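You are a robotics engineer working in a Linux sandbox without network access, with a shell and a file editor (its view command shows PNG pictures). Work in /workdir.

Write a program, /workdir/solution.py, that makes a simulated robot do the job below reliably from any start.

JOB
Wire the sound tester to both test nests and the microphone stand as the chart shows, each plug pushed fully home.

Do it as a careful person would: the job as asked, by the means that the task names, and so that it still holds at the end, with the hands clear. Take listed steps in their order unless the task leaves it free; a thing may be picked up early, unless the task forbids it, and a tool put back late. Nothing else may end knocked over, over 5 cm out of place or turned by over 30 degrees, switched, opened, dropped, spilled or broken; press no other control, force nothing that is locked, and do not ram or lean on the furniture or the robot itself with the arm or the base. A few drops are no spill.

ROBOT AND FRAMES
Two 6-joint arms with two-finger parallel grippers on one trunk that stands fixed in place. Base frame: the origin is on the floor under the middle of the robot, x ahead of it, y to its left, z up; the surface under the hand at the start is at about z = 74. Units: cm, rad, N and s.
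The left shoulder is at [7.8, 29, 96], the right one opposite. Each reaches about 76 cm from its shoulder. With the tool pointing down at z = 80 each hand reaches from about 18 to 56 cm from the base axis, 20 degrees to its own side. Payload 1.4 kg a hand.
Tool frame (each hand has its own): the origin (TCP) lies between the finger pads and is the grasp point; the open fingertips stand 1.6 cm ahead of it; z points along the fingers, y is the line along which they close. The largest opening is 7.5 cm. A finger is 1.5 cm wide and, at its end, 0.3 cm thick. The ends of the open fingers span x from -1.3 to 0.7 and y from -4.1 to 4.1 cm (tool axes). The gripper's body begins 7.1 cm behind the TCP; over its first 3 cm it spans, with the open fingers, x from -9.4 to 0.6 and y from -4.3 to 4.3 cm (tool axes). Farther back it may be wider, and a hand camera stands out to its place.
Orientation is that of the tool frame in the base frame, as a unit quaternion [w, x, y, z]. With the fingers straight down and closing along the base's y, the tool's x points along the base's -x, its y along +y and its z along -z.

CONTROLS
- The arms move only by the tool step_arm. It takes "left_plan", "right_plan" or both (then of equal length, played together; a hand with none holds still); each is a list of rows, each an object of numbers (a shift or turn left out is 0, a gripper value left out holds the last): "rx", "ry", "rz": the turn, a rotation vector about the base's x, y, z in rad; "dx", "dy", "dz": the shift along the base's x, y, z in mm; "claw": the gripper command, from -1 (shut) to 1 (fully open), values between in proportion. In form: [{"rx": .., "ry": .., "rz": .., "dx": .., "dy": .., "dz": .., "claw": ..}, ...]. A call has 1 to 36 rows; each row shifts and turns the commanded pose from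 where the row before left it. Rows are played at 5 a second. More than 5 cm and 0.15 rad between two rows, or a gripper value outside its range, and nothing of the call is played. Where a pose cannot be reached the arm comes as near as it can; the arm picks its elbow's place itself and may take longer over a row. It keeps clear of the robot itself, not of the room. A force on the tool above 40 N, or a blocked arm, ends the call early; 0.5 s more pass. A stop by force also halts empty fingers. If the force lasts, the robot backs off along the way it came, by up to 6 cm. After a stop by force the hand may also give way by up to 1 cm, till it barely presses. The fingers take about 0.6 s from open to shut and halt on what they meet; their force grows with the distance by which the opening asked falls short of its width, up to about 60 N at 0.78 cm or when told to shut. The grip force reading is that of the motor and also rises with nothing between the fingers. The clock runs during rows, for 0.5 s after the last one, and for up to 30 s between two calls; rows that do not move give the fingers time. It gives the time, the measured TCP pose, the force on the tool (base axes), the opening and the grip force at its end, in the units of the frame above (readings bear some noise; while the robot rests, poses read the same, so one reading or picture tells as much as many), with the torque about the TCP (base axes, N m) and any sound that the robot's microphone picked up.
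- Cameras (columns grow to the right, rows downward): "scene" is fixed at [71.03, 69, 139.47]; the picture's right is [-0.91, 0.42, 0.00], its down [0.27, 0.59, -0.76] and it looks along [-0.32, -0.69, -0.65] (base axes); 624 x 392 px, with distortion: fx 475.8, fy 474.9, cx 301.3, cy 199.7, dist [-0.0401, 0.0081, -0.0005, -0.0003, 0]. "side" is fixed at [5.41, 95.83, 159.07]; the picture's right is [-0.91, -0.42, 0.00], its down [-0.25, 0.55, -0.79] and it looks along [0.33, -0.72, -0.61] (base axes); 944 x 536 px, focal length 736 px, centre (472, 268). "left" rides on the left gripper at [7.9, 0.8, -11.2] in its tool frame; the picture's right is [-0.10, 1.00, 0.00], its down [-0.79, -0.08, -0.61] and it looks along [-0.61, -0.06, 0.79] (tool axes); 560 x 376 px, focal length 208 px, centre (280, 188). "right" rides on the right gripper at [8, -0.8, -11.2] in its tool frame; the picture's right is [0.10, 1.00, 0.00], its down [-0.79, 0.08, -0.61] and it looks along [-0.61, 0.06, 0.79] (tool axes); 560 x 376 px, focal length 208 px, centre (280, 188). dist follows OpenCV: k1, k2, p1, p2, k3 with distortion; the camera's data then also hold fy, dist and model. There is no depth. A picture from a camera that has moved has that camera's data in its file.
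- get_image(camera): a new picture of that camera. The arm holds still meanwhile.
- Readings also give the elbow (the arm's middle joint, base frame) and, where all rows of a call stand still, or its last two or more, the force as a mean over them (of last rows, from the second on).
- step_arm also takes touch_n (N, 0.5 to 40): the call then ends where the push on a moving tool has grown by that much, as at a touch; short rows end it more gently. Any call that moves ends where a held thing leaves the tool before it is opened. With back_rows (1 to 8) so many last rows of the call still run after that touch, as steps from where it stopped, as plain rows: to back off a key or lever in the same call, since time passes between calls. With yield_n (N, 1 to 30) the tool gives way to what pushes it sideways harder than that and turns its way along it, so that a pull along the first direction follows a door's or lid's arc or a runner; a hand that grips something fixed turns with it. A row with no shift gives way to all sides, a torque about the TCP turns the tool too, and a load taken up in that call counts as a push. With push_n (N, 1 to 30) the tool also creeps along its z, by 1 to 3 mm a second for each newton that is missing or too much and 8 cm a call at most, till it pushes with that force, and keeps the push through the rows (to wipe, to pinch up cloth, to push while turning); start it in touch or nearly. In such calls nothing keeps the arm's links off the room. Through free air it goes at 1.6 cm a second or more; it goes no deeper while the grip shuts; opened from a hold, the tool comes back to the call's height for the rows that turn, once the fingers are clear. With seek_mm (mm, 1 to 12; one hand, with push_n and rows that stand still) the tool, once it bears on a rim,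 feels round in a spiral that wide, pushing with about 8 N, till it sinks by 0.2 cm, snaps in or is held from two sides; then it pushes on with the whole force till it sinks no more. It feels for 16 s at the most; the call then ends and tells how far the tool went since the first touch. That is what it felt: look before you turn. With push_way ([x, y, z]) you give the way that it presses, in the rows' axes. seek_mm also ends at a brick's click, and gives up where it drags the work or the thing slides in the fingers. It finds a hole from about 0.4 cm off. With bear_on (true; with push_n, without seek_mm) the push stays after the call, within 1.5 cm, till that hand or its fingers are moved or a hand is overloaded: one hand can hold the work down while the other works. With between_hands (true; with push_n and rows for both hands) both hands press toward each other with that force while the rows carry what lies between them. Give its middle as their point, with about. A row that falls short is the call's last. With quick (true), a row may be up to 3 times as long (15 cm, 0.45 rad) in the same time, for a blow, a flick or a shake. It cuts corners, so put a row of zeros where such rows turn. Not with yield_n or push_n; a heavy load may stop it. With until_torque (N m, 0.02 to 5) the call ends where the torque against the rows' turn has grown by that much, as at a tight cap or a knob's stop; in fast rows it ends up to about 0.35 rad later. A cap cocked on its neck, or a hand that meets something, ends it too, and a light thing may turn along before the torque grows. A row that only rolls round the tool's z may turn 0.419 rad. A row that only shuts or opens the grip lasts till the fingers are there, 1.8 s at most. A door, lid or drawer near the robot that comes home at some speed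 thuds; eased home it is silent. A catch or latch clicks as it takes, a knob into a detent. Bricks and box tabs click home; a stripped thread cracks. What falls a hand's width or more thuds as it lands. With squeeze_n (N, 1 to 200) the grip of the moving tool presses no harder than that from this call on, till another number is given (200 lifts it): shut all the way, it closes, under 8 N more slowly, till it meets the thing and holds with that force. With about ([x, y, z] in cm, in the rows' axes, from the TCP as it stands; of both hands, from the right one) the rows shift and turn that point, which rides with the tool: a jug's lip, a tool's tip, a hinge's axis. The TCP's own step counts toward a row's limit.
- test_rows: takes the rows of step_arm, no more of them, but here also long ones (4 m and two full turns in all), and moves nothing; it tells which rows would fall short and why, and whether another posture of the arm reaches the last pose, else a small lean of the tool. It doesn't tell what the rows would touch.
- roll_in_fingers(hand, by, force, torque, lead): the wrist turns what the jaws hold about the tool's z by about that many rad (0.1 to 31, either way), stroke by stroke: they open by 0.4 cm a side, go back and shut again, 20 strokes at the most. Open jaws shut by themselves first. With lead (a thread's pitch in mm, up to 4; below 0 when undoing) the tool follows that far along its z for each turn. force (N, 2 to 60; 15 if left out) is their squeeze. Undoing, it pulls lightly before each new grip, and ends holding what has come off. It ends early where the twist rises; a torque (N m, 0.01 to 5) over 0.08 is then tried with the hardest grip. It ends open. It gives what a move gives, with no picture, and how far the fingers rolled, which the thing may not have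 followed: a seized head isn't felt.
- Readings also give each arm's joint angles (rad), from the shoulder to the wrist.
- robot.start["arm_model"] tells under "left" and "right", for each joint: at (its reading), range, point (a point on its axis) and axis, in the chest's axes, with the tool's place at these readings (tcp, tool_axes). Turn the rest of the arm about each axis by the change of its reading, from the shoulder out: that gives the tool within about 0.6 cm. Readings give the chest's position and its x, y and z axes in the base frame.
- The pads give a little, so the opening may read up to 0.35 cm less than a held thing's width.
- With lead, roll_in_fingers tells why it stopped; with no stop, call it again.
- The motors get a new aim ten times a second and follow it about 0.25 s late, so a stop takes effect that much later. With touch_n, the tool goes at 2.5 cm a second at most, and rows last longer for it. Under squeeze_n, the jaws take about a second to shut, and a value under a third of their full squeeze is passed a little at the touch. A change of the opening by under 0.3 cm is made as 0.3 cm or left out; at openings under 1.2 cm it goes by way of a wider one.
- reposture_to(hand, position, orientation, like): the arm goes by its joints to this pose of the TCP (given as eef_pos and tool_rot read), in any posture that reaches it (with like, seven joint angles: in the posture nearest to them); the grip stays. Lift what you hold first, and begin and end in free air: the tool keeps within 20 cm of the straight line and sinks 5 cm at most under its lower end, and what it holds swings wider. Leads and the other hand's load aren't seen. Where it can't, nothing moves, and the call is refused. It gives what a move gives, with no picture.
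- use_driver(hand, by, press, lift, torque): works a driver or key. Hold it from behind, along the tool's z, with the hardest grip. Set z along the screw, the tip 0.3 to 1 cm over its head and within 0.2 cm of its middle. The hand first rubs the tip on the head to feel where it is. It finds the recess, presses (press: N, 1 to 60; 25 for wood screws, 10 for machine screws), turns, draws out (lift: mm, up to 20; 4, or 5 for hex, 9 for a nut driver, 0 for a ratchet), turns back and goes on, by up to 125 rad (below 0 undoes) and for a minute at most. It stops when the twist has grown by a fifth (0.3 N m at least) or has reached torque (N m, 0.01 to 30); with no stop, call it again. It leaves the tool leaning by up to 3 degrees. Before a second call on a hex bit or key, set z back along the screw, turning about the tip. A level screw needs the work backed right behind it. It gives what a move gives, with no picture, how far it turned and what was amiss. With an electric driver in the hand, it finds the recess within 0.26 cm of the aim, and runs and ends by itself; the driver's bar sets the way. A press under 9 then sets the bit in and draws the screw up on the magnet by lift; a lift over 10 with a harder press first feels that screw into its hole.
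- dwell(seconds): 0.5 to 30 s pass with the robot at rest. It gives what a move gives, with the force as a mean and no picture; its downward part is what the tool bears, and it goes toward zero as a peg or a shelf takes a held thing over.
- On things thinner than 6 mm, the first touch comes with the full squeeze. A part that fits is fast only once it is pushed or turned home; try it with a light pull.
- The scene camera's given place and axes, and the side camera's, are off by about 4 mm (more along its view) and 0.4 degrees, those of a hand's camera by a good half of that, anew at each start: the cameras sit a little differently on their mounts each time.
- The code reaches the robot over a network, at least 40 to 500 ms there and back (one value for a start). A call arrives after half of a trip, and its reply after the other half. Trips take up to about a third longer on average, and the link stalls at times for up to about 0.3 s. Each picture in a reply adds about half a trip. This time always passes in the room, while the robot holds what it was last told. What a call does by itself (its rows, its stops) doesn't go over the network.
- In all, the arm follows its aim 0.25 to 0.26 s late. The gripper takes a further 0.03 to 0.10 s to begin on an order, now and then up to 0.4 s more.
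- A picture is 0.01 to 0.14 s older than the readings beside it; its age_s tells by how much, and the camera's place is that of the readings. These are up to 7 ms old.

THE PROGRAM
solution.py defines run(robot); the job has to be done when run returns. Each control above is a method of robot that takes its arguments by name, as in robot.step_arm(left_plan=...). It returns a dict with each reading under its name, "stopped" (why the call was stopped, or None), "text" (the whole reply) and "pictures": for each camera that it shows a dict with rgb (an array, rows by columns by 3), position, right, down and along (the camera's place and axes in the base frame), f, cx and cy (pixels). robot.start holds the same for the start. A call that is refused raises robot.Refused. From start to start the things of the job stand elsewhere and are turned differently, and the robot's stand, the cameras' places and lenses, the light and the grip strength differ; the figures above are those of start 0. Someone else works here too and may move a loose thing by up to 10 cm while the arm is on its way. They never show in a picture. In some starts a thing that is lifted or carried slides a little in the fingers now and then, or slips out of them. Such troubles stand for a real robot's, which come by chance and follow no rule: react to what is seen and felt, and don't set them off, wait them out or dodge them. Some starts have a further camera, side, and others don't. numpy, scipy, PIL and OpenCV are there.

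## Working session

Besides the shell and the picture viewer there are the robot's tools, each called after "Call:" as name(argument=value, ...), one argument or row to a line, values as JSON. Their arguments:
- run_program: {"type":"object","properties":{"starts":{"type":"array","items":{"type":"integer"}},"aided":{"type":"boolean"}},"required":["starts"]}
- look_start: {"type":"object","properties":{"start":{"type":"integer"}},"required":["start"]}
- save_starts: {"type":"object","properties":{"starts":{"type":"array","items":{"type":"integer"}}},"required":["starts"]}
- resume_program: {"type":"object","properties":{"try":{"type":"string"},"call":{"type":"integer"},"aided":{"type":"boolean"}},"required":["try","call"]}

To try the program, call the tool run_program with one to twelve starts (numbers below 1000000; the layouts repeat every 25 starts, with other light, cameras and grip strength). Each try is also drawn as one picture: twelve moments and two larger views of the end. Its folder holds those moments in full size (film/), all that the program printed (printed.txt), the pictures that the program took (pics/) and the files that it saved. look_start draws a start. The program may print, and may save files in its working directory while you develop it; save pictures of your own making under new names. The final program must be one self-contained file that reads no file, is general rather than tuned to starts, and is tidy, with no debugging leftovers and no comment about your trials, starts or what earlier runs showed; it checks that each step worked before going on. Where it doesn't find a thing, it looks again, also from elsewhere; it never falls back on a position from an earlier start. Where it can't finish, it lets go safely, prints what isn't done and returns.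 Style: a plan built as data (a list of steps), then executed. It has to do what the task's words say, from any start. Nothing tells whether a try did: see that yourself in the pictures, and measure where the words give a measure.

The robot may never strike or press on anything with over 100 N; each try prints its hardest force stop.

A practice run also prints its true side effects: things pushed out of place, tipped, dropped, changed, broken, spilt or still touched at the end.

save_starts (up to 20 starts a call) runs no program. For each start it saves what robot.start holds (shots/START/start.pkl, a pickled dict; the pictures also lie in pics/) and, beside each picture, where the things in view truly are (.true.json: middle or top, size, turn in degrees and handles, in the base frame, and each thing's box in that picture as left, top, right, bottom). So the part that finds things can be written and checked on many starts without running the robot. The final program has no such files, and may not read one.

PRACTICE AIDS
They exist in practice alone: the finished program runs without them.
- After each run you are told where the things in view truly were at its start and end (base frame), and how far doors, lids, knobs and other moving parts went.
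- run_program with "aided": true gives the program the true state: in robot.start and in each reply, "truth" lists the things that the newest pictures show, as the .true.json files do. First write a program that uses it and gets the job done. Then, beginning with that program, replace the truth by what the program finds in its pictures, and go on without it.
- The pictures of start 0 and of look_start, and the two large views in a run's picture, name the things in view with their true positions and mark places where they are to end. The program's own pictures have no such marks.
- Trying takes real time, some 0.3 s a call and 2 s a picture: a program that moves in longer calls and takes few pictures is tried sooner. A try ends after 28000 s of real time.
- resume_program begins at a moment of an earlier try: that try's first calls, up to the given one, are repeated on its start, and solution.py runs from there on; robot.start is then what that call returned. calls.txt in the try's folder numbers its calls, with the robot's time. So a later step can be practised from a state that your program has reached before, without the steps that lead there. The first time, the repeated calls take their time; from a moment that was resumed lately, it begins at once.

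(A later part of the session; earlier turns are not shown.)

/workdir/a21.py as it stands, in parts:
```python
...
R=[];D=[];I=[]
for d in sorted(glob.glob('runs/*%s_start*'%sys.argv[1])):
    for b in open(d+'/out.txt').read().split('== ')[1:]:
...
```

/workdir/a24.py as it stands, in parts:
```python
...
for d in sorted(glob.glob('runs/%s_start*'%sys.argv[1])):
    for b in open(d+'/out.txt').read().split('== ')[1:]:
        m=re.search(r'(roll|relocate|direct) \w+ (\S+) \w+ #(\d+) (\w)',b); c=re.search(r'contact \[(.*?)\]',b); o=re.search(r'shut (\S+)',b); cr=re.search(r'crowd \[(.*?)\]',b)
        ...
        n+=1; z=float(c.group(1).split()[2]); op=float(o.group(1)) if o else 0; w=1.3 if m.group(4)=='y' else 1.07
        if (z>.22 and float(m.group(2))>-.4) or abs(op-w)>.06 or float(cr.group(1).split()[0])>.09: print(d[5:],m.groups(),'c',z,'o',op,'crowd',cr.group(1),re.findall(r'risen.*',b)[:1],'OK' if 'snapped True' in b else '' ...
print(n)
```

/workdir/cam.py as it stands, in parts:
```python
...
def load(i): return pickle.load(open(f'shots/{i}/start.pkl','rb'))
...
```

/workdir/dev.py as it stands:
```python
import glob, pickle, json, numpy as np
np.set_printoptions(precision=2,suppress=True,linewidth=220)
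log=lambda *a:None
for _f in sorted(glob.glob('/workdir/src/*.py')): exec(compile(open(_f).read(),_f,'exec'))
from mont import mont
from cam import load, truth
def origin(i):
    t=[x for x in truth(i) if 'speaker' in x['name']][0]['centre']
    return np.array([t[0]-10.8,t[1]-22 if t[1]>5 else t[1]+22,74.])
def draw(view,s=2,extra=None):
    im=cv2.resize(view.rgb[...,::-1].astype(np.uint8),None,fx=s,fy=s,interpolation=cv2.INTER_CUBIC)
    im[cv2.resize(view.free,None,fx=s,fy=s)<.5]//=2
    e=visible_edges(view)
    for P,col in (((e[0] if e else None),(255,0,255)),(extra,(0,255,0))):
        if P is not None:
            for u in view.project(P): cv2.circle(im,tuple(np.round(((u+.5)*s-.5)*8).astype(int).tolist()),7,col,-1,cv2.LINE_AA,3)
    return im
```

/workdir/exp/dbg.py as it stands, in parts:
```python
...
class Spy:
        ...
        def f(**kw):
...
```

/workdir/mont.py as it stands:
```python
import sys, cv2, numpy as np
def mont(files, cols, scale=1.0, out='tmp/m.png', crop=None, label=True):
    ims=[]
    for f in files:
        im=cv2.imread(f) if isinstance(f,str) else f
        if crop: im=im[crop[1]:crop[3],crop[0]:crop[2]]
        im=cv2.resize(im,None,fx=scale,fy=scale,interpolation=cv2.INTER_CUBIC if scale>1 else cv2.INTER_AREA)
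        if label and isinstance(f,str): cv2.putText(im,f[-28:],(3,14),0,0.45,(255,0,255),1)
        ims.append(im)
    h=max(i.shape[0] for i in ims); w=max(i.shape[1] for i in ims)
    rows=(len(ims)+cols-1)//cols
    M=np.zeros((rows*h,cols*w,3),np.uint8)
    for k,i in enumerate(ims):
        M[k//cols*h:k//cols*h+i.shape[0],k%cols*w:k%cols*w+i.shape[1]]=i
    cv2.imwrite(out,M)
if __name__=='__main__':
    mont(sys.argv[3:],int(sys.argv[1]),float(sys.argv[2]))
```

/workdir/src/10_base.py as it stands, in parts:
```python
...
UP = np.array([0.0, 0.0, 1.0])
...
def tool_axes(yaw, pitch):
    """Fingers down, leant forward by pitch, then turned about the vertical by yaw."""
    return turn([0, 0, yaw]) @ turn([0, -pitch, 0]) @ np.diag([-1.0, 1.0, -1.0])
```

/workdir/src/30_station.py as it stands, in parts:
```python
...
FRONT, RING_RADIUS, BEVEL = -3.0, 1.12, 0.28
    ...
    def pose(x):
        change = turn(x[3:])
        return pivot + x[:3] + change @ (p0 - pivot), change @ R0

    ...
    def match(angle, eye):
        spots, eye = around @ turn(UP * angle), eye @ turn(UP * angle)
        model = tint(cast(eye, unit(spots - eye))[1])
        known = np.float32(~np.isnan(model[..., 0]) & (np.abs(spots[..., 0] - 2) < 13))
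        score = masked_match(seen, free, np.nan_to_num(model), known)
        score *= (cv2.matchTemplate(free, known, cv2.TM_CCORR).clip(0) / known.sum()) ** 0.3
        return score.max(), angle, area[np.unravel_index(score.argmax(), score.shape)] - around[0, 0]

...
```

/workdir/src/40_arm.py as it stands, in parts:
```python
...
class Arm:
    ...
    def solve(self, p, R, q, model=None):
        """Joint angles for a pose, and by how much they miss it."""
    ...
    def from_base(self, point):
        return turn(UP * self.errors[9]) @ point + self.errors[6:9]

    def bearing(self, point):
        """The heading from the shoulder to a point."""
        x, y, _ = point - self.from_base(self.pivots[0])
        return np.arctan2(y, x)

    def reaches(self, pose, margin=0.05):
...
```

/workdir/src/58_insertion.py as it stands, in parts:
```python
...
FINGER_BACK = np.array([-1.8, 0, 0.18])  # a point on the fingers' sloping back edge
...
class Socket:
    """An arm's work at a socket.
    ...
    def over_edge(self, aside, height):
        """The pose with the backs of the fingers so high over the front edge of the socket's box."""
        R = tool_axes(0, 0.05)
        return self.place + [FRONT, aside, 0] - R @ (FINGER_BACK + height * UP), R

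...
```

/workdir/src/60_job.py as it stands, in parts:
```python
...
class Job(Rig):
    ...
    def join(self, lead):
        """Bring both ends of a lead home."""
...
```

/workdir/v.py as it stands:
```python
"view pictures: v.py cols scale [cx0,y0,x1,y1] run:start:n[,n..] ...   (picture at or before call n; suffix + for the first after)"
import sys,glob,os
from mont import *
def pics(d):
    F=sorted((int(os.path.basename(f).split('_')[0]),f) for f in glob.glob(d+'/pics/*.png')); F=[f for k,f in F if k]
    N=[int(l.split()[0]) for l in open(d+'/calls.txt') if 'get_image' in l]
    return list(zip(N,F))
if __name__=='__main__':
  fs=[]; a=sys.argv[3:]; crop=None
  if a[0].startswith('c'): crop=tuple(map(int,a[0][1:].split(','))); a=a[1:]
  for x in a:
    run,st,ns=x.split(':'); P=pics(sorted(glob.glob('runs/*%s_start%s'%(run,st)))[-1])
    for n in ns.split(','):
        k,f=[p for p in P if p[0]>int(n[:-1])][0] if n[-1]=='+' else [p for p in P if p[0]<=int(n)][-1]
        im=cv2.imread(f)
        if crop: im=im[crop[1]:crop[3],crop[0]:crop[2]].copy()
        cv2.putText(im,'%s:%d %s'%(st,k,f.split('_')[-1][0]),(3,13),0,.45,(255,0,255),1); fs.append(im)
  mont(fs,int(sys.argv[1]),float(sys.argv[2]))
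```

```bash
cd /workdir && cat > a25.py <<'E'
from dev import *
class R: pass
r=R(); r.start=load(0); j=Job(r); a=j.arms[0]
print(a.limits.T)
for oy,s in ((6,'tester POWER 2'),(1,'tester AUDIO 2'),(-4,'tester AUDIO 1'),(11,'tester MIC'),(16,'nest 1 AUDIO')):
    a.errors[6:9]=-np.array([53,oy,74.]); w=Socket(j,a,s)
    for n,P in (('ins',w.pose((0,0,1))),('edge3',w.over_edge(0,3.4)),('edge0',w.over_edge(0,0))):
        print(oy,s,n,*a.solve(*P,a.zero))
    for pitch in (.1,.15,.2):
        Rr=tool_axes(0,pitch); print('   ',pitch,*a.solve(w.place+[FRONT,0,0]-Rr@(FINGER_BACK+3.4*UP),Rr,a.zero))
E
python3 a25.py
```

```text
[[-2.58 -1.54  0.03 -1.54  0.03 -2.06]
 [ 3.02  2.06  3.05  1.54  3.11  2.06]]
6 tester POWER 2 ins [ 0.54  0.66  1.96 -0.53  1.57 -0.  ] 7.913796525980548e-06
6 tester POWER 2 edge3 [0.56 1.28 0.42 1.39 1.6  0.56] 1.2382681300876348
6 tester POWER 2 edge0 [0.56 1.35 0.41 1.33 1.6  0.56] 0.4366969846178734
    0.1 [0.57 1.27 0.43 1.35 1.62 0.57] 0.0006541522774156432
    0.15 [0.58 1.13 0.7  1.18 1.65 0.57] 0.0013302545055151975
    0.2 [0.59 1.05 0.87 1.06 1.68 0.58] 0.00013701301203267852
1 tester AUDIO 2 ins [ 0.55  0.66  1.95 -0.51  1.57 -0.  ] 6.7319467749540856e-06
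1 tester AUDIO 2 edge3 [0.57 1.27 0.45 1.37 1.6  0.57] 1.1201440980283603
1 tester AUDIO 2 edge0 [0.56 1.37 0.36 1.36 1.6  0.56] 1.8581136740463293
    0.1 [0.58 1.37 0.24 1.45 1.63 0.57] 0.01838242275686073
    0.15 [0.59 1.16 0.66 1.2  1.65 0.58] 0.002540142668379329
    0.2 [0.6  1.07 0.83 1.07 1.68 0.59] 0.00023188141947680987
-4 tester AUDIO 1 ins [ 0.56  0.66  1.93 -0.5   1.57 -0.  ] 6.6039828810584925e-06
-4 tester AUDIO 1 edge3 [0.57 1.27 0.44 1.37 1.6  0.57] 1.2014037315423247
-4 tester AUDIO 1 edge0 [0.57 1.34 0.43 1.32 1.6  0.57] 1.167843508936312
    0.1 [0.58 1.32 0.32 1.4  1.63 0.58] 0.25952008777474234
    0.15 [0.6  1.19 0.6  1.23 1.65 0.59] 0.00025743722338803475
    0.2 [0.61 1.09 0.79 1.09 1.68 0.6 ] 0.000402146485901467
11 tester MIC ins [ 0.54  0.6   1.96 -0.47  1.57 -0.  ] 0.0015386951327274428
11 tester MIC edge3 [0.55 1.32 0.34 1.44 1.6  0.55] 1.3889468075455464
11 tester MIC edge0 [0.55 1.45 0.2  1.44 1.6  0.55] 0.14811097794689662
    0.1 [0.56 1.23 0.52 1.31 1.62 0.56] 0.0009887570856973503
    0.15 [0.57 1.11 0.75 1.16 1.65 0.57] 0.0007364938326291161
    0.2 [0.58 1.03 0.9  1.04 1.68 0.57] 8.245030405229452e-05
16 nest 1 AUDIO ins [-0.22  0.5   2.29 -0.69  1.57 -0.  ] 3.5826871985146956e-05
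16 nest 1 AUDIO edge3 [-0.23  0.87  1.22  1.    1.56 -0.23] 0.00014287289738078475
16 nest 1 AUDIO edge0 [-0.23  0.93  1.26  0.91  1.56 -0.23] 0.00019733302261031198
    0.1 [-0.23  0.82  1.32  0.9   1.55 -0.23] 7.194523288321234e-05
    0.15 [-0.24  0.76  1.42  0.81  1.54 -0.24] 4.434825263265356e-05
    0.2 [-0.24  0.72  1.51  0.72  1.52 -0.24] 2.7892156912030617e-05
```

```bash
cd /workdir && python3 - <<'E'
def sub(f,a,b):
    s=open(f).read(); assert s.count(a)==1,(f,a,s.count(a)); open(f,'w').write(s.replace(a,b))
sub('src/40_arm.py','''    def bearing(self, point):
        """The heading from the shoulder to a point."""
        x, y, _ = point - self.from_base(self.pivots[0])
        return np.arctan2(y, x)
''','''    def from_shoulder(self, point):
        return (point - self.from_base(self.pivots[0]))[:2]

    def bearing(self, point):
        return np.arctan2(*self.from_shoulder(point)[::-1])
''')
sub('src/58_insertion.py','''        R = tool_axes(0, 0.05)
''','''        R = tool_axes(0, np.interp(np.linalg.norm(self.arm.from_shoulder(self.place)), (49, 56), (0.05, 0.26)))
''')
E
python3 a25.py | grep edge3; ./mk.sh d
```

```text
6 tester POWER 2 edge3 [0.6  1.01 0.95 0.99 1.7  0.58] 0.0029713442286206453
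1 tester AUDIO 2 edge3 [0.61 1.02 0.94 0.99 1.71 0.59] 5.0781621994924994e-05
-4 tester AUDIO 1 edge3 [0.62 1.02 0.92 0.99 1.71 0.6 ] 6.225904759967111e-05
11 tester MIC edge3 [0.59 1.   0.96 0.99 1.69 0.58] 0.0025047842338629654
16 nest 1 AUDIO edge3 [-0.23  0.87  1.22  1.    1.56 -0.23] 0.00014287289738078475
1533 solution.py
```

Call:
run_program(
  starts=[0,1,11,13,15,21,23,24],
  aided=true,
)

```text
start 0: the program ran to its end; ended at 892 s after 533 calls; force stops 1, the hardest at 40 N; side effects: none; picture: runs/015_start0/film.png
truly, at the start (base frame, cm): red lead middle [47.4, 26.9, 74.2]; red plug middle [43.3, 34.8, 74.6], turned -114.0 degrees; red plug middle [41.2, 30.0, 74.6], turned -114.0 degrees; white lead middle [43.8, 11.9, 74.3]; white plug middle [33.8, 14.7, 74.6], turned -97.0 degrees; white plug middle [33.2, 9.6, 74.6], turned -97.0 degrees; white lead middle [42.6, -4.9, 74.3]; white plug middle [34.3, 2.8, 74.6], turned -120.0 degrees; white plug middle [31.7, -1.6, 74.6], turned -120.0 degrees; red lead middle [35.0, -3.7, 74.7]; red plug middle [24.2, -3.9, 74.6], turned -74.0 degrees; red plug middle [25.6, -8.9, 74.6], turned -74.0 degrees; yellow lead middle [39.5, -29.4, 74.3]; yellow plug middle [31.2, -20.4, 74.7], turned -125.0 degrees; yellow plug middle [28.2, -24.6, 74.7], turned -125.0 degrees; test speaker middle [63.8, -16.0, 80.6], turned -90.0 degrees
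truly, at the end (base frame, cm): red lead middle [52.7, 17.8, 86.8]; red plug middle [53.0, 25.4, 79.8], turned -88.0 degrees; red plug middle [53.0, 15.0, 80.3], turned -82.0 degrees; white lead middle [53.2, 18.8, 81.2]; white plug middle [53.0, 30.6, 79.5], turned 172.0 degrees; white plug middle [53.0, 10.5, 80.1], turned -123.0 degrees; white lead middle [52.8, -6.8, 82.3]; white plug middle [53.0, 6.0, 80.1], turned -129.0 degrees; white plug middle [53.0, -18.6, 79.5], turned -13.0 degrees; red lead middle [56.3, -5.0, 88.8]; red plug middle [53.0, 1.5, 80.3], turned -171.0 degrees; red plug middle [53.0, -13.4, 79.7], turned -79.0 degrees; yellow lead middle [57.5, -16.4, 84.5]; yellow plug middle [53.0, -3.0, 79.3], turned -159.0 degrees; yellow plug middle [53.0, -28.2, 78.7], turned -81.0 degrees
stopped in row 3 (right hand): the force on the tool passed its limit at 40 N (the readings are from after the stop); the commanded pose is now the measured one

start 1: the program ran to its end; ended at 1007 s after 525 calls; force stops 0; side effects: none; picture: runs/015_start1/film.png
truly, at the start (base frame, cm): red lead middle [42.3, 16.6, 74.3]; red plug middle [35.3, 22.1, 74.6], turned -71.0 degrees; red plug middle [37.0, 17.2, 74.6], turned -71.0 degrees; white lead middle [39.3, 2.2, 74.3]; white plug middle [29.3, 5.1, 74.6], turned -95.0 degrees; white plug middle [28.9, -0.1, 74.6], turned -96.0 degrees; white lead middle [34.3, -0.9, 74.6]; white plug middle [23.6, -4.9, 74.6], turned -56.0 degrees; white plug middle [26.5, -9.2, 74.6], turned -56.0 degrees; red lead middle [36.9, -15.5, 74.3]; red plug middle [26.2, -15.1, 74.6], turned -78.0 degrees; red plug middle [27.2, -20.1, 74.6], turned -79.0 degrees; yellow lead middle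 [40.0, -32.2, 74.3]; yellow plug middle [29.3, -35.5, 74.7], turned -63.0 degrees; yellow plug middle [31.6, -40.1, 74.7], turned -63.0 degrees; test speaker middle [58.8, -26.0, 80.6], turned -90.0 degrees
truly, at the end (base frame, cm): red lead middle [47.9, 5.4, 83.5]; red plug middle [48.0, 15.3, 79.7], turned -100.0 degrees; red plug middle [47.9, 5.0, 80.4], turned -130.0 degrees; white lead middle [48.6, 9.2, 81.1]; white plug middle [48.0, 20.6, 79.5], turned 177.0 degrees; white plug middle [48.0, 0.5, 80.1], turned -134.0 degrees; white lead middle [47.0, -14.2, 82.1]; white plug middle [48.0, -4.0, 80.1], turned -46.0 degrees; white plug middle [48.0, -28.6, 79.5], turned 29.0 degrees; red lead middle [50.6, -15.5, 89.6]; red plug middle [47.9, -8.5, 80.4], turned -108.0 degrees; red plug middle [48.0, -23.4, 79.7], turned -90.0 degrees; yellow lead middle [50.9, -26.3, 87.6]; yellow plug middle [48.0, -13.0, 79.3], turned -114.0 degrees; yellow plug middle [48.0, -38.2, 78.7], turned -96.0 degrees; test speaker middle [58.8, -26.0, 80.6], turned -90.0 degrees

start 11: the program ran to its end; ended at 1130 s after 648 calls; force stops 0; side effects: none; picture: runs/015_start11/film.png
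truly, at the start (base frame, cm): red lead middle [37.7, 18.4, 74.3]; red plug middle [29.4, 25.8, 74.6], turned -118.0 degrees; red plug middle [26.9, 21.2, 74.6], turned -118.0 degrees; white lead middle [43.4, 8.1, 74.3]; white plug middle [33.0, 12.0, 74.6], turned -90.0 degrees; white plug middle [32.9, 6.9, 74.6], turned -90.0 degrees; white lead middle [39.2, -7.9, 74.4]; white plug middle [30.7, 0.6, 74.6], turned -126.0 degrees; white plug middle [29.0, -4.8, 74.6], turned -119.0 degrees; red lead middle [35.9, -15.0, 74.3]; red plug middle [26.0, -11.5, 74.6], turned -97.0 degrees; red plug middle [25.0, -16.4, 74.6], turned -96.0 degrees; yellow lead middle [42.1, -18.2, 74.4]; yellow plug middle [30.2, -21.0, 74.7], turned -64.0 degrees; yellow plug middle [32.5, -25.9, 74.7], turned -63.0 degrees; test speaker middle [63.8, -21.0, 80.6], turned -90.0 degrees
truly, at the end (base frame, cm): red lead middle [55.1, 12.5, 83.2]; red plug middle [53.0, 20.4, 79.7], turned -93.0 degrees; red plug middle [53.1, 10.0, 80.4], turned -50.0 degrees; white lead middle [53.5, 13.8, 81.5]; white plug middle [53.0, 25.6, 79.5], turned -176.0 degrees; white plug middle [53.0, 5.5, 80.1], turned -131.0 degrees; white lead middle [53.6, -11.5, 83.5]; white plug middle [53.0, 1.0, 80.1], turned -111.0 degrees; white plug middle [53.0, -23.6, 79.5], turned -20.0 degrees; red lead middle [54.6, -9.8, 84.0]; red plug middle [53.0, -3.5, 80.3], turned -108.0 degrees; red plug middle [53.1, -18.4, 79.7], turned -68.0 degrees; yellow lead middle [56.5, -20.3, 87.2]; yellow plug middle [53.0, -8.0, 79.3], turned -93.0 degrees; yellow plug middle [53.0, -33.2, 78.7], turned -84.0 degrees

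start 13: the program ran to its end; ended at 1545 s after 882 calls; force stops 0; side effects: none; picture: runs/015_start13/film.png
truly, at the start (base frame, cm): red lead middle [40.3, 31.6, 74.3]; red plug middle [33.3, 40.4, 74.6], turned -100.0 degrees; red plug middle [32.3, 35.4, 74.6], turned -100.0 degrees; white lead middle [36.9, 14.7, 74.3]; white plug middle [26.3, 18.6, 74.6], turned -97.0 degrees; white plug middle [26.3, 13.5, 74.6], turned -98.0 degrees; white lead middle [33.2, 8.2, 74.4]; white plug middle [21.8, 7.1, 74.6], turned -72.0 degrees; white plug middle [23.5, 2.2, 74.6], turned -71.0 degrees; red lead middle [33.5, -13.6, 74.3]; red plug middle [24.7, -7.5, 74.6], turned -111.0 degrees; red plug middle [22.8, -12.3, 74.6], turned -111.0 degrees; yellow lead middle [39.6, -25.1, 74.3]; yellow plug middle [28.7, -22.2, 74.7], turned -92.0 degrees; yellow plug middle [28.5, -27.4, 74.7], turned -92.0 degrees; test speaker middle [58.8, -11.0, 80.6], turned -90.0 degrees
truly, at the end (base frame, cm): red lead middle [47.6, 24.1, 81.7]; red plug middle [48.0, 30.4, 79.7], turned -81.0 degrees; red plug middle [48.0, 20.0, 80.3], turned -112.0 degrees; white lead middle [46.9, 23.2, 80.3]; white plug middle [48.0, 35.6, 79.5], turned 161.0 degrees; white plug middle [48.0, 15.5, 80.1], turned -134.0 degrees; white lead middle [47.6, 14.2, 81.6]; white plug middle [48.0, 11.1, 80.1], turned -81.0 degrees; white plug middle [48.4, 13.5, 84.2], turned 156.0 degrees; red lead middle [47.1, -3.4, 81.7]; red plug middle [48.0, 6.5, 80.3], turned 72.0 degrees; red plug middle [48.0, -8.4, 79.7], turned -73.0 degrees; yellow lead middle [48.8, -11.7, 81.3]; yellow plug middle [48.0, 2.0, 79.3], turned -82.0 degrees; yellow plug middle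 [48.0, -23.2, 78.7], turned -92.0 degrees; test speaker middle [58.8, 33.0, 80.6], turned -90.0 degrees
white lead: the plug won't tilt in the fingers
Not done: ('tester AUDIO 2', 'nest 2 AUDIO')
white lead: the pin doesn't find the hole
Not done: ('tester AUDIO 2', 'nest 2 AUDIO')

start 15: the program ran to its end; ended at 1477 s after 875 calls; force stops 1, the hardest at 42 N; side effects: none; picture: runs/015_start15/film.png
truly, at the start (base frame, cm): red lead middle [46.3, 15.0, 74.3]; red plug middle [37.5, 17.1, 74.6], turned -57.0 degrees; red plug middle [40.4, 12.8, 74.6], turned -57.0 degrees; white lead middle [36.1, 4.2, 74.4]; white plug middle [26.7, 10.0, 74.6], turned -110.0 degrees; white plug middle [25.3, 5.0, 74.6], turned -106.0 degrees; white lead middle [38.3, -3.5, 74.4]; white plug middle [27.7, -2.9, 74.6], turned -80.0 degrees; white plug middle [27.2, -7.9, 74.6], turned -79.0 degrees; red lead middle [47.4, -19.5, 74.2]; red plug middle [40.5, -17.2, 74.6], turned -92.0 degrees; red plug middle [40.4, -22.4, 74.6], turned -92.0 degrees; yellow lead middle [42.6, -31.4, 74.3]; yellow plug middle [32.5, -30.3, 74.7], turned -99.0 degrees; yellow plug middle [31.7, -35.4, 74.7], turned -99.0 degrees; test speaker middle [63.8, -26.0, 80.6], turned -90.0 degrees
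truly, at the end (base frame, cm): red lead middle [49.0, 9.0, 84.6]; red plug middle [52.9, 15.4, 79.8], turned -23.0 degrees; red plug middle [52.9, 5.0, 80.7], turned -146.0 degrees; white lead middle [52.9, 6.3, 82.4]; white plug middle [53.0, 0.5, 80.1], turned 100.0 degrees; white plug middle [53.0, 20.6, 79.5], turned 86.0 degrees; white lead middle [52.3, -13.2, 82.0]; white plug middle [53.0, -4.0, 80.1], turned -52.0 degrees; white plug middle [53.0, -28.5, 79.5], turned -7.0 degrees; red lead middle [52.9, -14.4, 87.0]; red plug middle [53.0, -8.6, 80.4], turned -58.0 degrees; red plug middle [53.0, -23.4, 79.7], turned -91.0 degrees; yellow lead middle [56.1, -25.4, 87.4]; yellow plug middle [53.0, -13.0, 79.3], turned -80.0 degrees; yellow plug middle [53.0, -38.2, 78.7], turned -108.0 degrees
red lead: the plug doesn't snap in
left arm: stopped in row 9 (left hand): the force on the tool passed its limit at 42 N (the readings are from after the stop); the commanded pose is now the measured one
Not done: ('tester POWER 1', 'nest 1 POWER')
Not done: ('tester POWER 1', 'nest 1 POWER')

start 21: the program ran to its end; ended at 1296 s after 785 calls; force stops 2, the hardest at 44 N; side effects: none; picture: runs/015_start21/film.png
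truly, at the start (base frame, cm): red lead middle [37.4, 37.6, 74.3]; red plug middle [26.3, 37.3, 74.6], turned -75.0 degrees; red plug middle [27.6, 32.3, 74.6], turned -75.0 degrees; white lead middle [39.9, 13.2, 74.3]; white plug middle [29.5, 14.7, 74.6], turned -65.0 degrees; white plug middle [31.7, 10.0, 74.6], turned -65.0 degrees; white lead middle [38.8, 0.5, 74.2]; white plug middle [30.3, 4.4, 74.6], turned -121.0 degrees; white plug middle [27.6, 0.0, 74.6], turned -121.0 degrees; red lead middle [32.2, -11.7, 74.3]; red plug middle [21.6, -9.8, 74.6], turned -86.0 degrees; red plug middle [22.0, -15.0, 74.6], turned -86.0 degrees; yellow lead middle [42.5, -22.8, 74.3]; yellow plug middle [36.9, -21.7, 74.7], turned -116.0 degrees; yellow plug middle [34.6, -26.4, 74.7], turned -116.0 degrees; test speaker middle [58.8, -16.0, 80.6], turned -90.0 degrees
truly, at the end (base frame, cm): red lead middle [48.6, 24.6, 82.0]; red plug middle [48.0, 25.4, 79.7], turned -92.0 degrees; red plug middle [48.0, 15.0, 80.3], turned 24.0 degrees; white lead middle [48.2, 18.9, 81.3]; white plug middle [48.0, 30.6, 79.5], turned -156.0 degrees; white plug middle [48.0, 10.5, 80.1], turned -133.0 degrees; white lead middle [47.5, -4.0, 82.2]; white plug middle [48.0, 6.0, 80.1], turned -111.0 degrees; white plug middle [48.0, -18.6, 79.5], turned -12.0 degrees; red lead middle [48.4, -4.7, 85.9]; red plug middle [47.9, 1.6, 80.5], turned 177.0 degrees; red plug middle [48.0, -13.4, 79.8], turned -60.0 degrees; yellow lead middle [48.5, -17.3, 86.1]; yellow plug middle [48.0, -3.0, 79.3], turned -29.0 degrees; yellow plug middle [48.0, -28.2, 78.7], turned -96.0 degrees; test speaker middle [58.8, 28.0, 80.6], turned -90.0 degrees
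stopped in row 6 (left hand): the force on the tool passed its limit at 41 N (the readings are from after the stop); the commanded pose is now the measured one
red lead: the plug doesn't snap in
stopped in row 4 (left hand): the force on the tool passed its limit at 44 N (the readings are from after the stop); the commanded pose is now the measured one
red lead: the plug doesn't snap in

start 23: the program ran to its end; ended at 1108 s after 637 calls; force stops 0; side effects: none; picture: runs/015_start23/film.png
truly, at the start (base frame, cm): red lead middle [41.0, 22.0, 74.3]; red plug middle [34.9, 31.3, 74.6], turned -100.0 degrees; red plug middle [34.0, 26.2, 74.6], turned -100.0 degrees; white lead middle [37.7, 2.7, 74.3]; white plug middle [28.6, 8.8, 74.6], turned -110.0 degrees; white plug middle [26.8, 4.0, 74.6], turned -110.0 degrees; white lead middle [33.9, -5.7, 74.3]; white plug middle [23.3, -1.4, 74.6], turned -99.0 degrees; white plug middle [22.5, -6.5, 74.6], turned -99.0 degrees; red lead middle [32.7, -20.2, 74.3]; red plug middle [22.7, -16.3, 74.6], turned -97.0 degrees; red plug middle [22.1, -21.4, 74.6], turned -97.0 degrees; yellow lead middle [37.8, -37.3, 74.3]; yellow plug middle [27.4, -30.9, 74.7], turned -110.0 degrees; yellow plug middle [25.6, -35.7, 74.7], turned -110.0 degrees; test speaker middle [58.8, 23.0, 80.6], turned -90.0 degrees
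truly, at the end (base frame, cm): red lead middle [50.2, 13.5, 82.4]; red plug middle [48.0, 20.4, 79.7], turned -100.0 degrees; red plug middle [48.0, 10.0, 80.3], turned -107.0 degrees; white lead middle [47.6, 14.2, 80.9]; white plug middle [48.0, 25.6, 79.5], turned 175.0 degrees; white plug middle [48.0, 5.5, 80.1], turned -129.0 degrees; white lead middle [51.4, -11.5, 86.1]; white plug middle [48.0, 1.0, 80.1], turned -115.0 degrees; white plug middle [48.0, -23.6, 79.5], turned -36.0 degrees; red lead middle [48.7, -11.2, 82.7]; red plug middle [48.0, -3.5, 80.3], turned -139.0 degrees; red plug middle [48.0, -18.4, 79.8], turned -65.0 degrees; yellow lead middle [52.6, -21.4, 84.5]; yellow plug middle [48.0, -8.0, 79.3], turned -159.0 degrees; yellow plug middle [48.0, -33.2, 78.7], turned -100.0 degrees; test speaker middle [58.8, 23.0, 80.6], turned -90.0 degrees

start 24: the program ran to its end; ended at 1578 s after 910 calls; force stops 0; side effects: none; picture: runs/015_start24/film.png
truly, at the start (base frame, cm): red lead middle [38.1, 18.3, 74.2]; red plug middle [27.9, 23.5, 74.6], turned -93.0 degrees; red plug middle [27.6, 18.4, 74.6], turned -93.0 degrees; white lead middle [37.4, -2.5, 74.3]; white plug middle [28.4, 3.8, 74.6], turned -112.0 degrees; white plug middle [26.5, -1.0, 74.6], turned -112.0 degrees; white lead middle [44.5, -13.0, 77.0]; white plug middle [34.5, -8.9, 74.6], turned -95.0 degrees; white plug middle [34.1, -14.1, 74.6], turned -95.0 degrees; red lead middle [32.8, -16.4, 74.3]; red plug middle [26.4, -8.0, 74.6], turned -88.0 degrees; red plug middle [26.5, -13.2, 74.6], turned -88.0 degrees; yellow lead middle [41.2, -34.6, 74.3]; yellow plug middle [33.4, -36.8, 74.7], turned -99.0 degrees; yellow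 plug middle [32.6, -41.9, 74.7], turned -99.0 degrees; test speaker middle [58.8, -26.0, 80.6], turned -90.0 degrees
truly, at the end (base frame, cm): red lead middle [46.4, 10.4, 80.4]; red plug middle [48.0, 15.4, 79.7], turned -99.0 degrees; red plug middle [48.1, 4.9, 80.4], turned -111.0 degrees; white lead middle [47.5, 9.2, 80.8]; white plug middle [48.0, 20.6, 79.5], turned 160.0 degrees; white plug middle [48.0, 0.5, 80.1], turned -134.0 degrees; white lead middle [47.7, -15.4, 83.4]; white plug middle [48.0, -28.6, 79.5], turned -113.0 degrees; white plug middle [48.0, -4.0, 80.1], turned -48.0 degrees; red lead middle [46.0, -17.1, 81.6]; red plug middle [48.0, -23.4, 79.7], turned 143.0 degrees; red plug middle [48.0, -8.6, 80.3], turned -73.0 degrees; yellow lead middle [50.8, -24.9, 87.8]; yellow plug middle [48.0, -13.0, 79.3], turned -59.0 degrees; yellow plug middle [48.0, -38.2, 78.7], turned -110.0 degrees; test speaker middle [58.8, -26.0, 80.6], turned -90.0 degrees
red lead: the plug won't tilt in the fingers
red lead: the plug won't tilt in the fingers
white lead: the plug doesn't snap in
```

```bash
cd /workdir && cat > att.py <<'E'
"att.py run [starts|-] [all]: one line for each attempt that wasn't clean"
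import glob,re,sys,math
for d in sorted(glob.glob('runs/*%s_start*'%sys.argv[1]),key=lambda d:int(d.split('start')[1])):
    st=d.split('start')[1]
    if len(sys.argv)>2 and sys.argv[2]!='-' and st not in sys.argv[2].split(','): continue
    clean=0
    for b in open(d+'/out.txt').read().split('== ')[1:]:
        L=b.split('\n'); name=L[0].split(' t=')[0].replace('tester','T').replace('nest ','N').replace('AUDIO','A').replace('POWER','P').replace(' ','')
        s=''
        for x in L:
            m=re.match(r' +(roll|relocate) (\w)\w+ (\S+) (\w+) #(\d+) \w\((.*?)\)',x)
            if m:
                s+='%s%s%s%s #%s (%s)'%('REL '*(m.group(1)!='roll'),m.group(2),m.group(3).replace('0.0',''),'P'*(m.group(4)=='True'),m.group(5),m.group(6)); t=re.search(r'est (\d+)',x); s+=' t'+t.group(1) if t else ''
                if '->' in x:
                    v=[float(v) for v in re.findall(r'-?[\d.]+',x.split('->')[1])]; s+='>(%.0f,%.0f,%.0f)'%(v[0],v[1],math.degrees(math.atan2(-v[4],-v[3])))
            m=re.match(r' +above.*crowd (\S+)',x)
            if m and float(m.group(1))>.08: s+=' cr'+m.group(1)
            m=re.match(r' +contact \[(.*?)\]',x)
            if m: v=[float(v) for v in m.group(1).split()]; s+=' c%.1f'%v[2]+('/%.1f'%math.hypot(*v[:2]))*(math.hypot(*v[:2])>.45)
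            m=re.match(r' +shut (\S+)',x)
            if m: s+=' o'+m.group(1)
            m=re.match(r' +pressed.*beta (\S+).*gap (\S+)',x)
            if m: s+=' b%.0fg%.1f'%(float(m.group(1)),float(m.group(2)))
        T=re.findall(r'sh (\S+) e(\d+)(?:.*true-est \[(.*?)\] tilt (\d+))?',b)
        pk=b.count('peck'); ok='snapped True' in b; f=re.findall(r'snapped \w+ (\d+)',b)
        if len(T)>1: s+=' |sh%s e%s'%T[1][:2]+(' x%s t%s'%(T[1][2].split()[0],T[1][3]) if T[1][2] else '')+' pk%d'%pk+(' F'+f[0] if f else '')
        ev=[re.sub(r'stopped in row|the force on the tool passed its limit at|\(the readings.*|the plug |the fingers ','',x.strip())[:44] for x in L if 'SETBACK' in x or x.startswith('STOP') or ('TEXT' in x and 'snap' not in x and 'stopped' not in x)]
        if ok and pk<4 and not ev and len(sys.argv)<4 and int(f[0])<25: clean+=1; continue
        print(st,name,s,'OK' if ok else '',';'.join(ev[:3]).replace('SETBACK','!'))
    print(st,'clean',clean)
E
python3 att.py 015 | cut -c1-230
```

```text
0 TMIC r #64 (-17.0,-26.3,-7) t88 c-0.0 o1.29 b28g0.1 |sh-0.02 e36 x-0.04 t1 pk1  STOP 101  3 (right hand):  40 N 
0 N2P r #110 (-28.7,-15.4,16) t90 c0.2 o1.07  
0 clean 9
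1 clean 10
11 TA2 l #225 (-23.4,0.3,-36) t90 c-0.1 o1.08 b30g-0.0 |sh0.00 e29 x-0.25 t1 pk7 F12 OK 
11 N2A r #337 (-25.3,-5.8,0) t89 c-0.1 o1.08 b27g0.1 |sh0.00 e48 x-0.23 t3 pk4 F15 OK 
11 clean 8
13 TA2 l #233 (-27.3,-4.2,18) t88 c0.2 o1.09 b13g0.6 b16g0.5 b16g0.5 b16g0.5 b17g0.6 b17g0.6  ! won't tilt in the fingers
13 N2A   
13 N2A   
13 unplugTA2  o1.09  TEXT 614 heard: pop
13 TA2 l #629 (-22.5,11.9,58) t90 c-0.2 o1.09 b20g0.2 |sh0.03 e19 x-0.32 t9 pk10  ! the pin doesn't find the hole
13 N2A   
13 clean 10
15 N2A r #261 (-23.2,-4.2,20) t89 c0.0 o1.08 b25g0.1 |sh0.10 e39 x-0.19 t5 pk5 F18 OK 
15 N1P l #463 (-16.7,20.4,32) t93 c-0.1 o1.08 b31g0.1 |sh0.10 e26 x0.15 t2 pk7 F18 OK 
15 TP1 l #594 (-13.9,16.2,36) t90 c-0.1 o1.05 b37g0.1 |sh0.08 e43 x-0.04 t7 pk2 F30  ! doesn't snap in;STOP 644  9 (left hand):  42 N 
15 TP1   
15 TP1   
15 unplugN1P  o1.08  TEXT 709 heard: pop
15 N1P REL lP #732 (-16.7,23.1,-168) t88>(-22,28,-86) c-0.1 o1.05  
15 N1P REL lP #762 (-19.0,26.7,-147) t87>(-26,28,-86) c-0.0 o1.05  
15 TP1   
15 clean 8
21 TA2 l #216 (-18.8,-0.9,-31) t91 c-0.2 o1.10 b32g0.1 |sh0.00 e16 x0.05 t2 pk4 F15 OK 
21 N1A l #393 (-15.9,8.3,-29) t90 c-0.0 o1.08 b25g0.3 b26g0.1 |sh0.05 e43 x-0.22 t4 pk6 F18 OK 
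21 TP1 l #531 (-21.3,24.8,0) t91 c-0.1 o1.08 b15g0.3 b21g0.1 |sh-0.10 e45 x-0.34 t9 pk5  STOP 612  6 (left hand):  41 N ;! doesn't snap in
21 TP1 l #628 (-19.7,19.3,-24) t90 c-0.1 o1.10 b17g0.7 b17g0.7 b31g0.1 |sh-0.05 e48 x-0.17 t1 pk1  STOP 681  4 (left hand):  44 N ;! doesn't snap in
21 clean 8
23 N2P r #115 (-27.4,-22.4,-6) t90 c0.3 o1.06  
23 N2A r #318 (-26.6,-7.8,5) t88 c0.3 o1.05  
23 N1A l #435 (-20.1,9.1,-25) t89 c-0.1 o1.06 b30g0.1 |sh0.13 e43 x0.33 t0 pk4 F12 OK 
23 clean 9
24 TP2 r #119 (-23.1,-4.1,2) t90 c0.5 o1.09  
24 N2P r #140 (-21.0,-17.9,72) t90 c-0.1 o1.09 b16g0.6 b18g0.5 b18g0.7 b18g0.6 b18g0.6 b18g0.6  ! won't tilt in the fingers
24 N2P r #208 (-21.3,-22.8,72) t90 c-0.1 o1.09 b9g0.7 b9g0.7 b9g0.6 b9g0.7 b9g0.7 b10g0.7  ! won't tilt in the fingers
24 TA2 r #417 (-14.8,-4.9,-5) t92 c-0.1 o1.09 b20g0.0 |sh0.18 e28 x-0.17 t9 pk8 F30  ! doesn't snap in
24 N2A r #570 (-14.5,-15.4,69) t90 c0.3 o1.09  
24 clean 10
```

```bash
cd /workdir && cat > a21.py <<'E'
import glob,re,sys,numpy as np
np.set_printoptions(precision=2,suppress=True,linewidth=200)
def fl(s): return [float(v) for v in s.split()]
R=[]
for d in sorted(glob.glob('runs/*%s_start*'%sys.argv[1])):
    for b in open(d+'/out.txt').read().split('== ')[1:]:
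        name=b.split(' t=')[0]; S=[]
        for m in re.finditer(r'(before|pressed|after) #(\d+) q(\S+) (\w) beta (\S+) \((\S+)\) mid \[(.*?)\] \(\[(.*?)\]\) op (\S+)(?: edge \[(.*?)\] F \[(.*?)\] gap (\S+))?',b):
            S.append(dict(k=m.group(1),n=m.group(2),q=float(m.group(3)),c=m.group(4),b=float(m.group(5)),eb=float(m.group(6)),m=fl(m.group(7)),em=fl(m.group(8)),e=fl(m.group(10) or ''),F=fl(m.group(11) or ''),g=float(m.group(12) or 0)))
        T=re.findall(r'sh (\S+) e(\d+)(?:.*true-est \[(.*?)\] tilt (\d+))?',b)
        P=[s for s in S if s['k']=='pressed']
        if P: R.append(dict(d=d.split('start')[1],name=name,S=S,b0=S[0],p=P[-1],x=fl(T[1][2])[0] if len(T)>1 and T[1][2] else np.nan,sh=float(T[1][0]) if len(T)>1 else np.nan,pk=b.count('peck'),np=len(P)))
if __name__=='__main__':
  for r in sorted(R,key=lambda r:(r['p']['c'],r['p']['b'])):
    a,p=r['b0'],r['p']
    print('%s:%s %s b%.0f>%.0f m%.1f,%.2f(%.2f)>%.1f,%.2f E%.1f,%.2f g%.2f x%.2f p%d n%d'%(r['d'],p['n'],p['c'],a['b'],p['b'],*a['m'],a['em'][1],*p['m'],*p['e'],p['g'],r['x'],r['pk'],r['np']))
E
python3 a21.py 015
```

```text
24:250 r b0>10 m0.0,0.97(1.04)>0.0,0.93 E-2.1,0.92 g0.72 xnan p0 n6
24:188 r b-0>18 m-0.2,0.98(1.07)>-0.1,0.91 E-1.7,1.09 g0.56 xnan p0 n6
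24:863 r b5>20 m0.1,0.86(0.89)>0.1,0.84 E-1.4,0.95 g0.23 x0.05 p1 n4
21:551 r b0>21 m0.1,1.09(1.07)>0.1,0.64 E-1.8,0.23 g0.05 x-0.34 p5 n2
11:592 r b1>22 m-0.1,0.90(0.96)>-0.0,0.82 E-1.6,0.58 g0.14 x-0.07 p1 n2
24:320 r b-0>24 m-0.5,1.01(0.98)>-0.4,0.66 E-2.3,0.23 g0.39 x-0.22 p2 n6
23:229 r b0>26 m0.2,1.07(1.07)>0.2,0.96 E-2.2,-0.14 g0.07 x-0.19 p1 n1
11:195 r b-0>27 m0.1,0.98(1.01)>0.1,0.92 E-2.4,-0.30 g0.10 x-0.04 p1 n1
24:380 r b-0>28 m0.1,1.04(1.00)>0.1,0.80 E-1.7,0.38 g0.03 x-0.12 p2 n1
23:589 r b-0>29 m-0.1,1.02(1.10)>-0.0,0.90 E-2.1,0.19 g0.20 x-0.06 p1 n2
15:136 r b-0>29 m-0.1,1.08(1.08)>0.0,0.82 E-2.3,-0.31 g0.05 x-0.20 p1 n1
15:836 r b17>30 m-0.1,1.21(1.46)>0.0,1.15 E-1.9,0.43 g0.25 x-0.30 p1 n6
11:537 r b-0>30 m-0.0,0.91(0.96)>0.1,0.65 E-2.0,-0.07 g-0.03 x-0.16 p1 n1
0:147 r b-1>30 m0.2,1.11(1.03)>0.3,0.96 E-2.3,-0.25 g0.07 x0.01 p1 n1
13:559 r b-0>30 m0.1,1.00(1.02)>0.1,0.93 E-2.1,-0.20 g0.01 x-0.07 p1 n3
21:500 r b1>30 m0.1,1.00(1.04)>0.0,0.92 E-2.2,-0.20 g0.05 x-0.03 p1 n1
13:202 r b-0>30 m0.1,0.99(1.05)>0.1,0.80 E-2.2,-0.20 g0.02 x-0.11 p1 n1
21:731 r b0>31 m-0.2,1.03(1.00)>-0.2,0.74 E-2.1,-0.08 g0.05 x-0.20 p1 n3
1:145 r b-0>31 m0.1,1.01(1.06)>0.1,0.85 E-2.2,-0.26 g0.04 x-0.05 p1 n1
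21:657 r b0>31 m-0.3,1.04(0.91)>-0.3,0.66 E-2.1,-0.07 g0.05 x-0.17 p1 n3
15:482 r b-0>31 m-0.1,0.99(0.95)>-0.1,0.84 E-2.5,-0.38 g0.11 x0.15 p7 n1
0:480 r b-4>31 m-0.2,1.05(0.93)>-0.1,0.74 E-2.5,-0.50 g0.04 x-0.03 p1 n1
1:429 r b0>31 m-0.1,0.94(1.05)>0.1,0.72 E-2.2,-0.21 g0.03 x-0.07 p1 n1
24:802 r b0>31 m-0.1,0.90(1.12)>0.0,0.76 E-2.2,-0.27 g0.03 x-0.26 p1 n1
23:178 r b-0>31 m0.1,1.08(1.03)>0.1,1.01 E-2.1,0.01 g0.10 x-0.01 p1 n5
13:144 r b0>32 m-0.1,1.07(1.00)>0.0,0.87 E-2.2,-0.37 g-0.04 x-0.12 p1 n1
23:538 r b-1>32 m0.1,0.95(1.10)>0.0,0.88 E-2.2,-0.23 g0.04 x-0.07 p1 n1
0:192 r b-0>32 m0.0,0.97(0.86)>-0.0,0.84 E-2.7,-0.71 g0.05 x0.15 p1 n1
11:144 r b0>32 m0.0,0.97(1.01)>0.1,0.83 E-2.2,-0.26 g0.02 x-0.04 p1 n1
13:494 r b-0>32 m-0.1,0.99(1.07)>-0.1,0.78 E-2.3,-0.35 g0.02 x-0.16 p1 n1
1:192 r b-0>32 m-0.1,0.94(0.90)>-0.0,0.86 E-2.2,-0.18 g0.03 x-0.02 p1 n1
0:434 r b-16>33 m-0.1,1.13(1.25)>0.0,0.92 E-2.1,-0.10 g0.07 x-0.22 p1 n1
15:184 r b21>33 m-0.3,0.71(0.66)>-0.3,0.56 E-2.4,-0.43 g0.04 x-0.11 p1 n1
1:476 r b-16>34 m-0.2,1.17(1.12)>-0.1,0.83 E-2.2,-0.23 g0.03 x-0.04 p1 n1
21:190 r b16>36 m0.0,1.20(1.41)>-0.1,1.13 E-2.4,-0.39 g0.05 x-0.23 p1 n1
15:613 r b-0>37 m-0.1,1.05(0.90)>-0.2,0.82 E-2.9,-0.83 g0.12 x-0.04 p2 n1
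21:135 r b0>37 m-0.2,1.31(1.36)>-0.3,0.96 E-2.5,-0.57 g0.04 x-0.30 p1 n1
13:282 w b-0>17 m0.2,1.18(1.37)>0.1,1.19 E-1.7,1.16 g0.55 xnan p0 n6
15:425 w b1>18 m-0.2,0.86(0.82)>-0.2,0.34 E-2.2,0.08 g0.24 x-0.17 p1 n2
13:834 w b-1>19 m0.0,0.93(0.90)>0.0,0.94 E-1.9,0.61 g0.36 x-0.03 p1 n6
13:648 w b0>20 m-0.2,1.00(0.94)>-0.1,0.64 E-1.6,0.71 g0.18 x-0.32 p10 n1
24:438 w b-0>20 m0.2,1.03(1.03)>0.2,0.86 E-1.1,1.02 g0.04 x-0.17 p8 n1
15:280 w b0>25 m-0.1,1.08(0.92)>0.0,0.64 E-2.0,0.11 g0.12 x-0.19 p5 n1
21:417 w b-0>26 m-0.1,1.05(1.01)>-0.1,0.63 E-2.5,-0.42 g0.12 x-0.22 p6 n2
11:491 w b-0>27 m-0.3,0.93(0.93)>-0.2,0.64 E-2.2,0.02 g0.18 x-0.12 p1 n1
13:447 w b0>27 m-0.1,0.97(0.90)>-0.1,0.65 E-2.2,-0.07 g0.15 x-0.12 p1 n1
21:313 w b-1>27 m-0.0,1.02(0.92)>0.0,0.73 E-2.2,-0.10 g0.14 x-0.05 p1 n1
11:357 w b-0>27 m0.1,1.02(1.04)>0.0,0.87 E-2.4,-0.36 g0.05 x-0.23 p4 n1
15:234 w b-0>28 m0.1,0.99(1.04)>0.1,0.81 E-2.3,-0.27 g0.07 x-0.19 p1 n1
15:369 w b0>28 m-0.1,1.12(0.92)>-0.1,0.83 E-2.6,-0.55 g0.09 x-0.06 p1 n1
24:609 w b-1>28 m0.0,1.06(0.93)>0.1,0.81 E-2.3,-0.31 g0.05 x0.02 p1 n1
24:759 w b-0>29 m-0.0,0.89(0.87)>-0.1,0.68 E-2.2,-0.14 g0.09 x-0.05 p1 n1
0:241 w b-1>29 m0.1,1.02(0.92)>0.1,0.91 E-2.2,-0.27 g0.03 x0.05 p1 n1
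23:360 w b-1>30 m0.1,1.12(1.12)>0.1,1.02 E-2.3,-0.18 g0.13 x-0.05 p1 n1
23:457 w b-1>30 m0.2,0.95(0.90)>0.2,1.04 E-2.2,-0.16 g0.08 x0.33 p4 n1
0:285 w b0>30 m-0.1,1.07(1.03)>-0.0,0.73 E-2.1,-0.09 g0.05 x-0.23 p3 n1
1:279 w b-0>30 m-0.3,0.99(1.06)>-0.2,0.69 E-2.3,-0.13 g0.20 x-0.17 p1 n1
21:366 w b0>30 m0.0,1.07(0.99)>0.1,0.90 E-2.2,-0.22 g0.06 x-0.17 p1 n1
11:244 w b0>30 m0.0,0.87(1.10)>0.1,0.71 E-2.4,-0.50 g-0.00 x-0.25 p7 n1
24:715 w b0>31 m-0.0,0.94(0.96)>0.0,0.75 E-2.1,-0.20 g0.02 x-0.15 p1 n1
24:664 w b-6>31 m-0.2,1.03(0.98)>-0.2,0.57 E-2.2,-0.25 g0.05 x-0.23 p1 n1
0:342 w b-0>31 m-0.0,1.00(0.96)>0.0,0.79 E-2.4,-0.41 g0.03 x-0.05 p1 n1
0:385 w b11>31 m-0.2,0.79(0.72)>-0.1,0.64 E-2.3,-0.28 g0.07 x0.10 p2 n1
13:320 w b0>31 m0.1,0.92(0.90)>0.1,0.87 E-2.1,-0.16 g0.01 x0.01 p1 n1
11:443 w b0>32 m0.1,0.92(0.85)>0.1,0.73 E-2.5,-0.64 g0.02 x-0.04 p1 n1
1:383 w b11>32 m-0.2,0.90(0.91)>-0.2,0.84 E-2.3,-0.18 g0.11 x-0.07 p1 n1
23:408 w b0>32 m-0.0,1.00(0.92)>-0.0,0.96 E-2.3,-0.35 g0.03 x-0.02 p1 n1
1:326 w b-0>32 m0.1,0.95(0.88)>0.0,0.80 E-2.4,-0.46 g0.03 x0.00 p2 n1
21:238 w b-0>32 m0.1,1.01(0.89)>0.2,0.91 E-2.3,-0.30 g0.06 x0.05 p4 n1
23:275 w b16>34 m0.5,1.36(1.41)>0.4,1.37 E-1.9,0.06 g0.02 x0.02 p2 n1
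1:234 w b1>34 m0.1,1.08(1.20)>0.1,0.98 E-2.3,-0.30 g0.07 x-0.39 p1 n1
13:371 w b18>36 m-0.3,0.94(0.93)>-0.2,0.76 E-2.2,-0.26 g0.01 x-0.04 p3 n1
1:78 y b8>27 m-0.1,0.71(0.76)>-0.1,0.54 E-2.1,-0.11 g0.04 x-0.21 p3 n1
13:40 y b0>28 m-0.2,0.80(0.80)>-0.1,0.46 E-2.1,-0.17 g-0.03 x-0.21 p1 n1
15:88 y b0>28 m0.1,0.90(0.88)>0.1,0.73 E-2.3,-0.33 g0.03 x-0.12 p1 n1
0:84 y b0>28 m-0.0,0.89(0.90)>0.0,0.79 E-2.6,-0.62 g0.09 x-0.04 p1 n1
24:35 y b0>29 m0.0,0.75(0.71)>0.1,0.60 E-2.2,-0.30 g-0.04 x-0.10 p1 n1
21:34 y b0>29 m-0.1,0.76(0.88)>0.0,0.52 E-2.2,-0.49 g-0.11 x-0.08 p1 n1
21:84 y b-17>29 m-0.2,1.12(1.07)>-0.1,0.72 E-2.3,-0.14 g0.18 x-0.16 p1 n1
23:85 y b-1>30 m-0.1,1.07(0.85)>-0.1,0.75 E-2.1,-0.04 g0.07 x-0.06 p1 n1
15:36 y b0>30 m0.0,0.80(0.93)>0.1,0.66 E-2.3,-0.47 g-0.06 x-0.18 p1 n1
24:82 y b0>30 m-0.2,0.96(0.82)>-0.1,0.69 E-2.1,-0.12 g0.03 x-0.06 p1 n1
13:90 y b8>31 m-0.1,0.76(0.87)>-0.1,0.61 E-2.5,-0.63 g0.01 x-0.31 p1 n1
0:35 y b0>31 m-0.1,0.83(0.92)>-0.0,0.69 E-2.3,-0.49 g-0.05 x0.05 p1 n1
1:32 y b-0>31 m0.0,0.80(0.83)>-0.0,0.85 E-2.3,-0.34 g0.05 x0.05 p1 n1
11:33 y b1>32 m0.0,0.79(0.83)>-0.0,0.68 E-2.2,-0.38 g-0.05 x0.05 p2 n1
11:95 y b-0>32 m-0.0,0.81(1.01)>-0.1,0.64 E-2.7,-0.78 g0.04 x-0.19 p1 n1
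23:34 y b1>34 m0.2,0.86(1.04)>0.1,0.74 E-2.2,-0.52 g-0.15 x-0.40 p1 n1
```

```bash
cd /workdir && python3 v.py 3 1.6 c100,40,460,300 015:24:250,188,438 015:13:282,834,648 015:21:549 015:11:590 015:24:863
```

```text
(no output)
```

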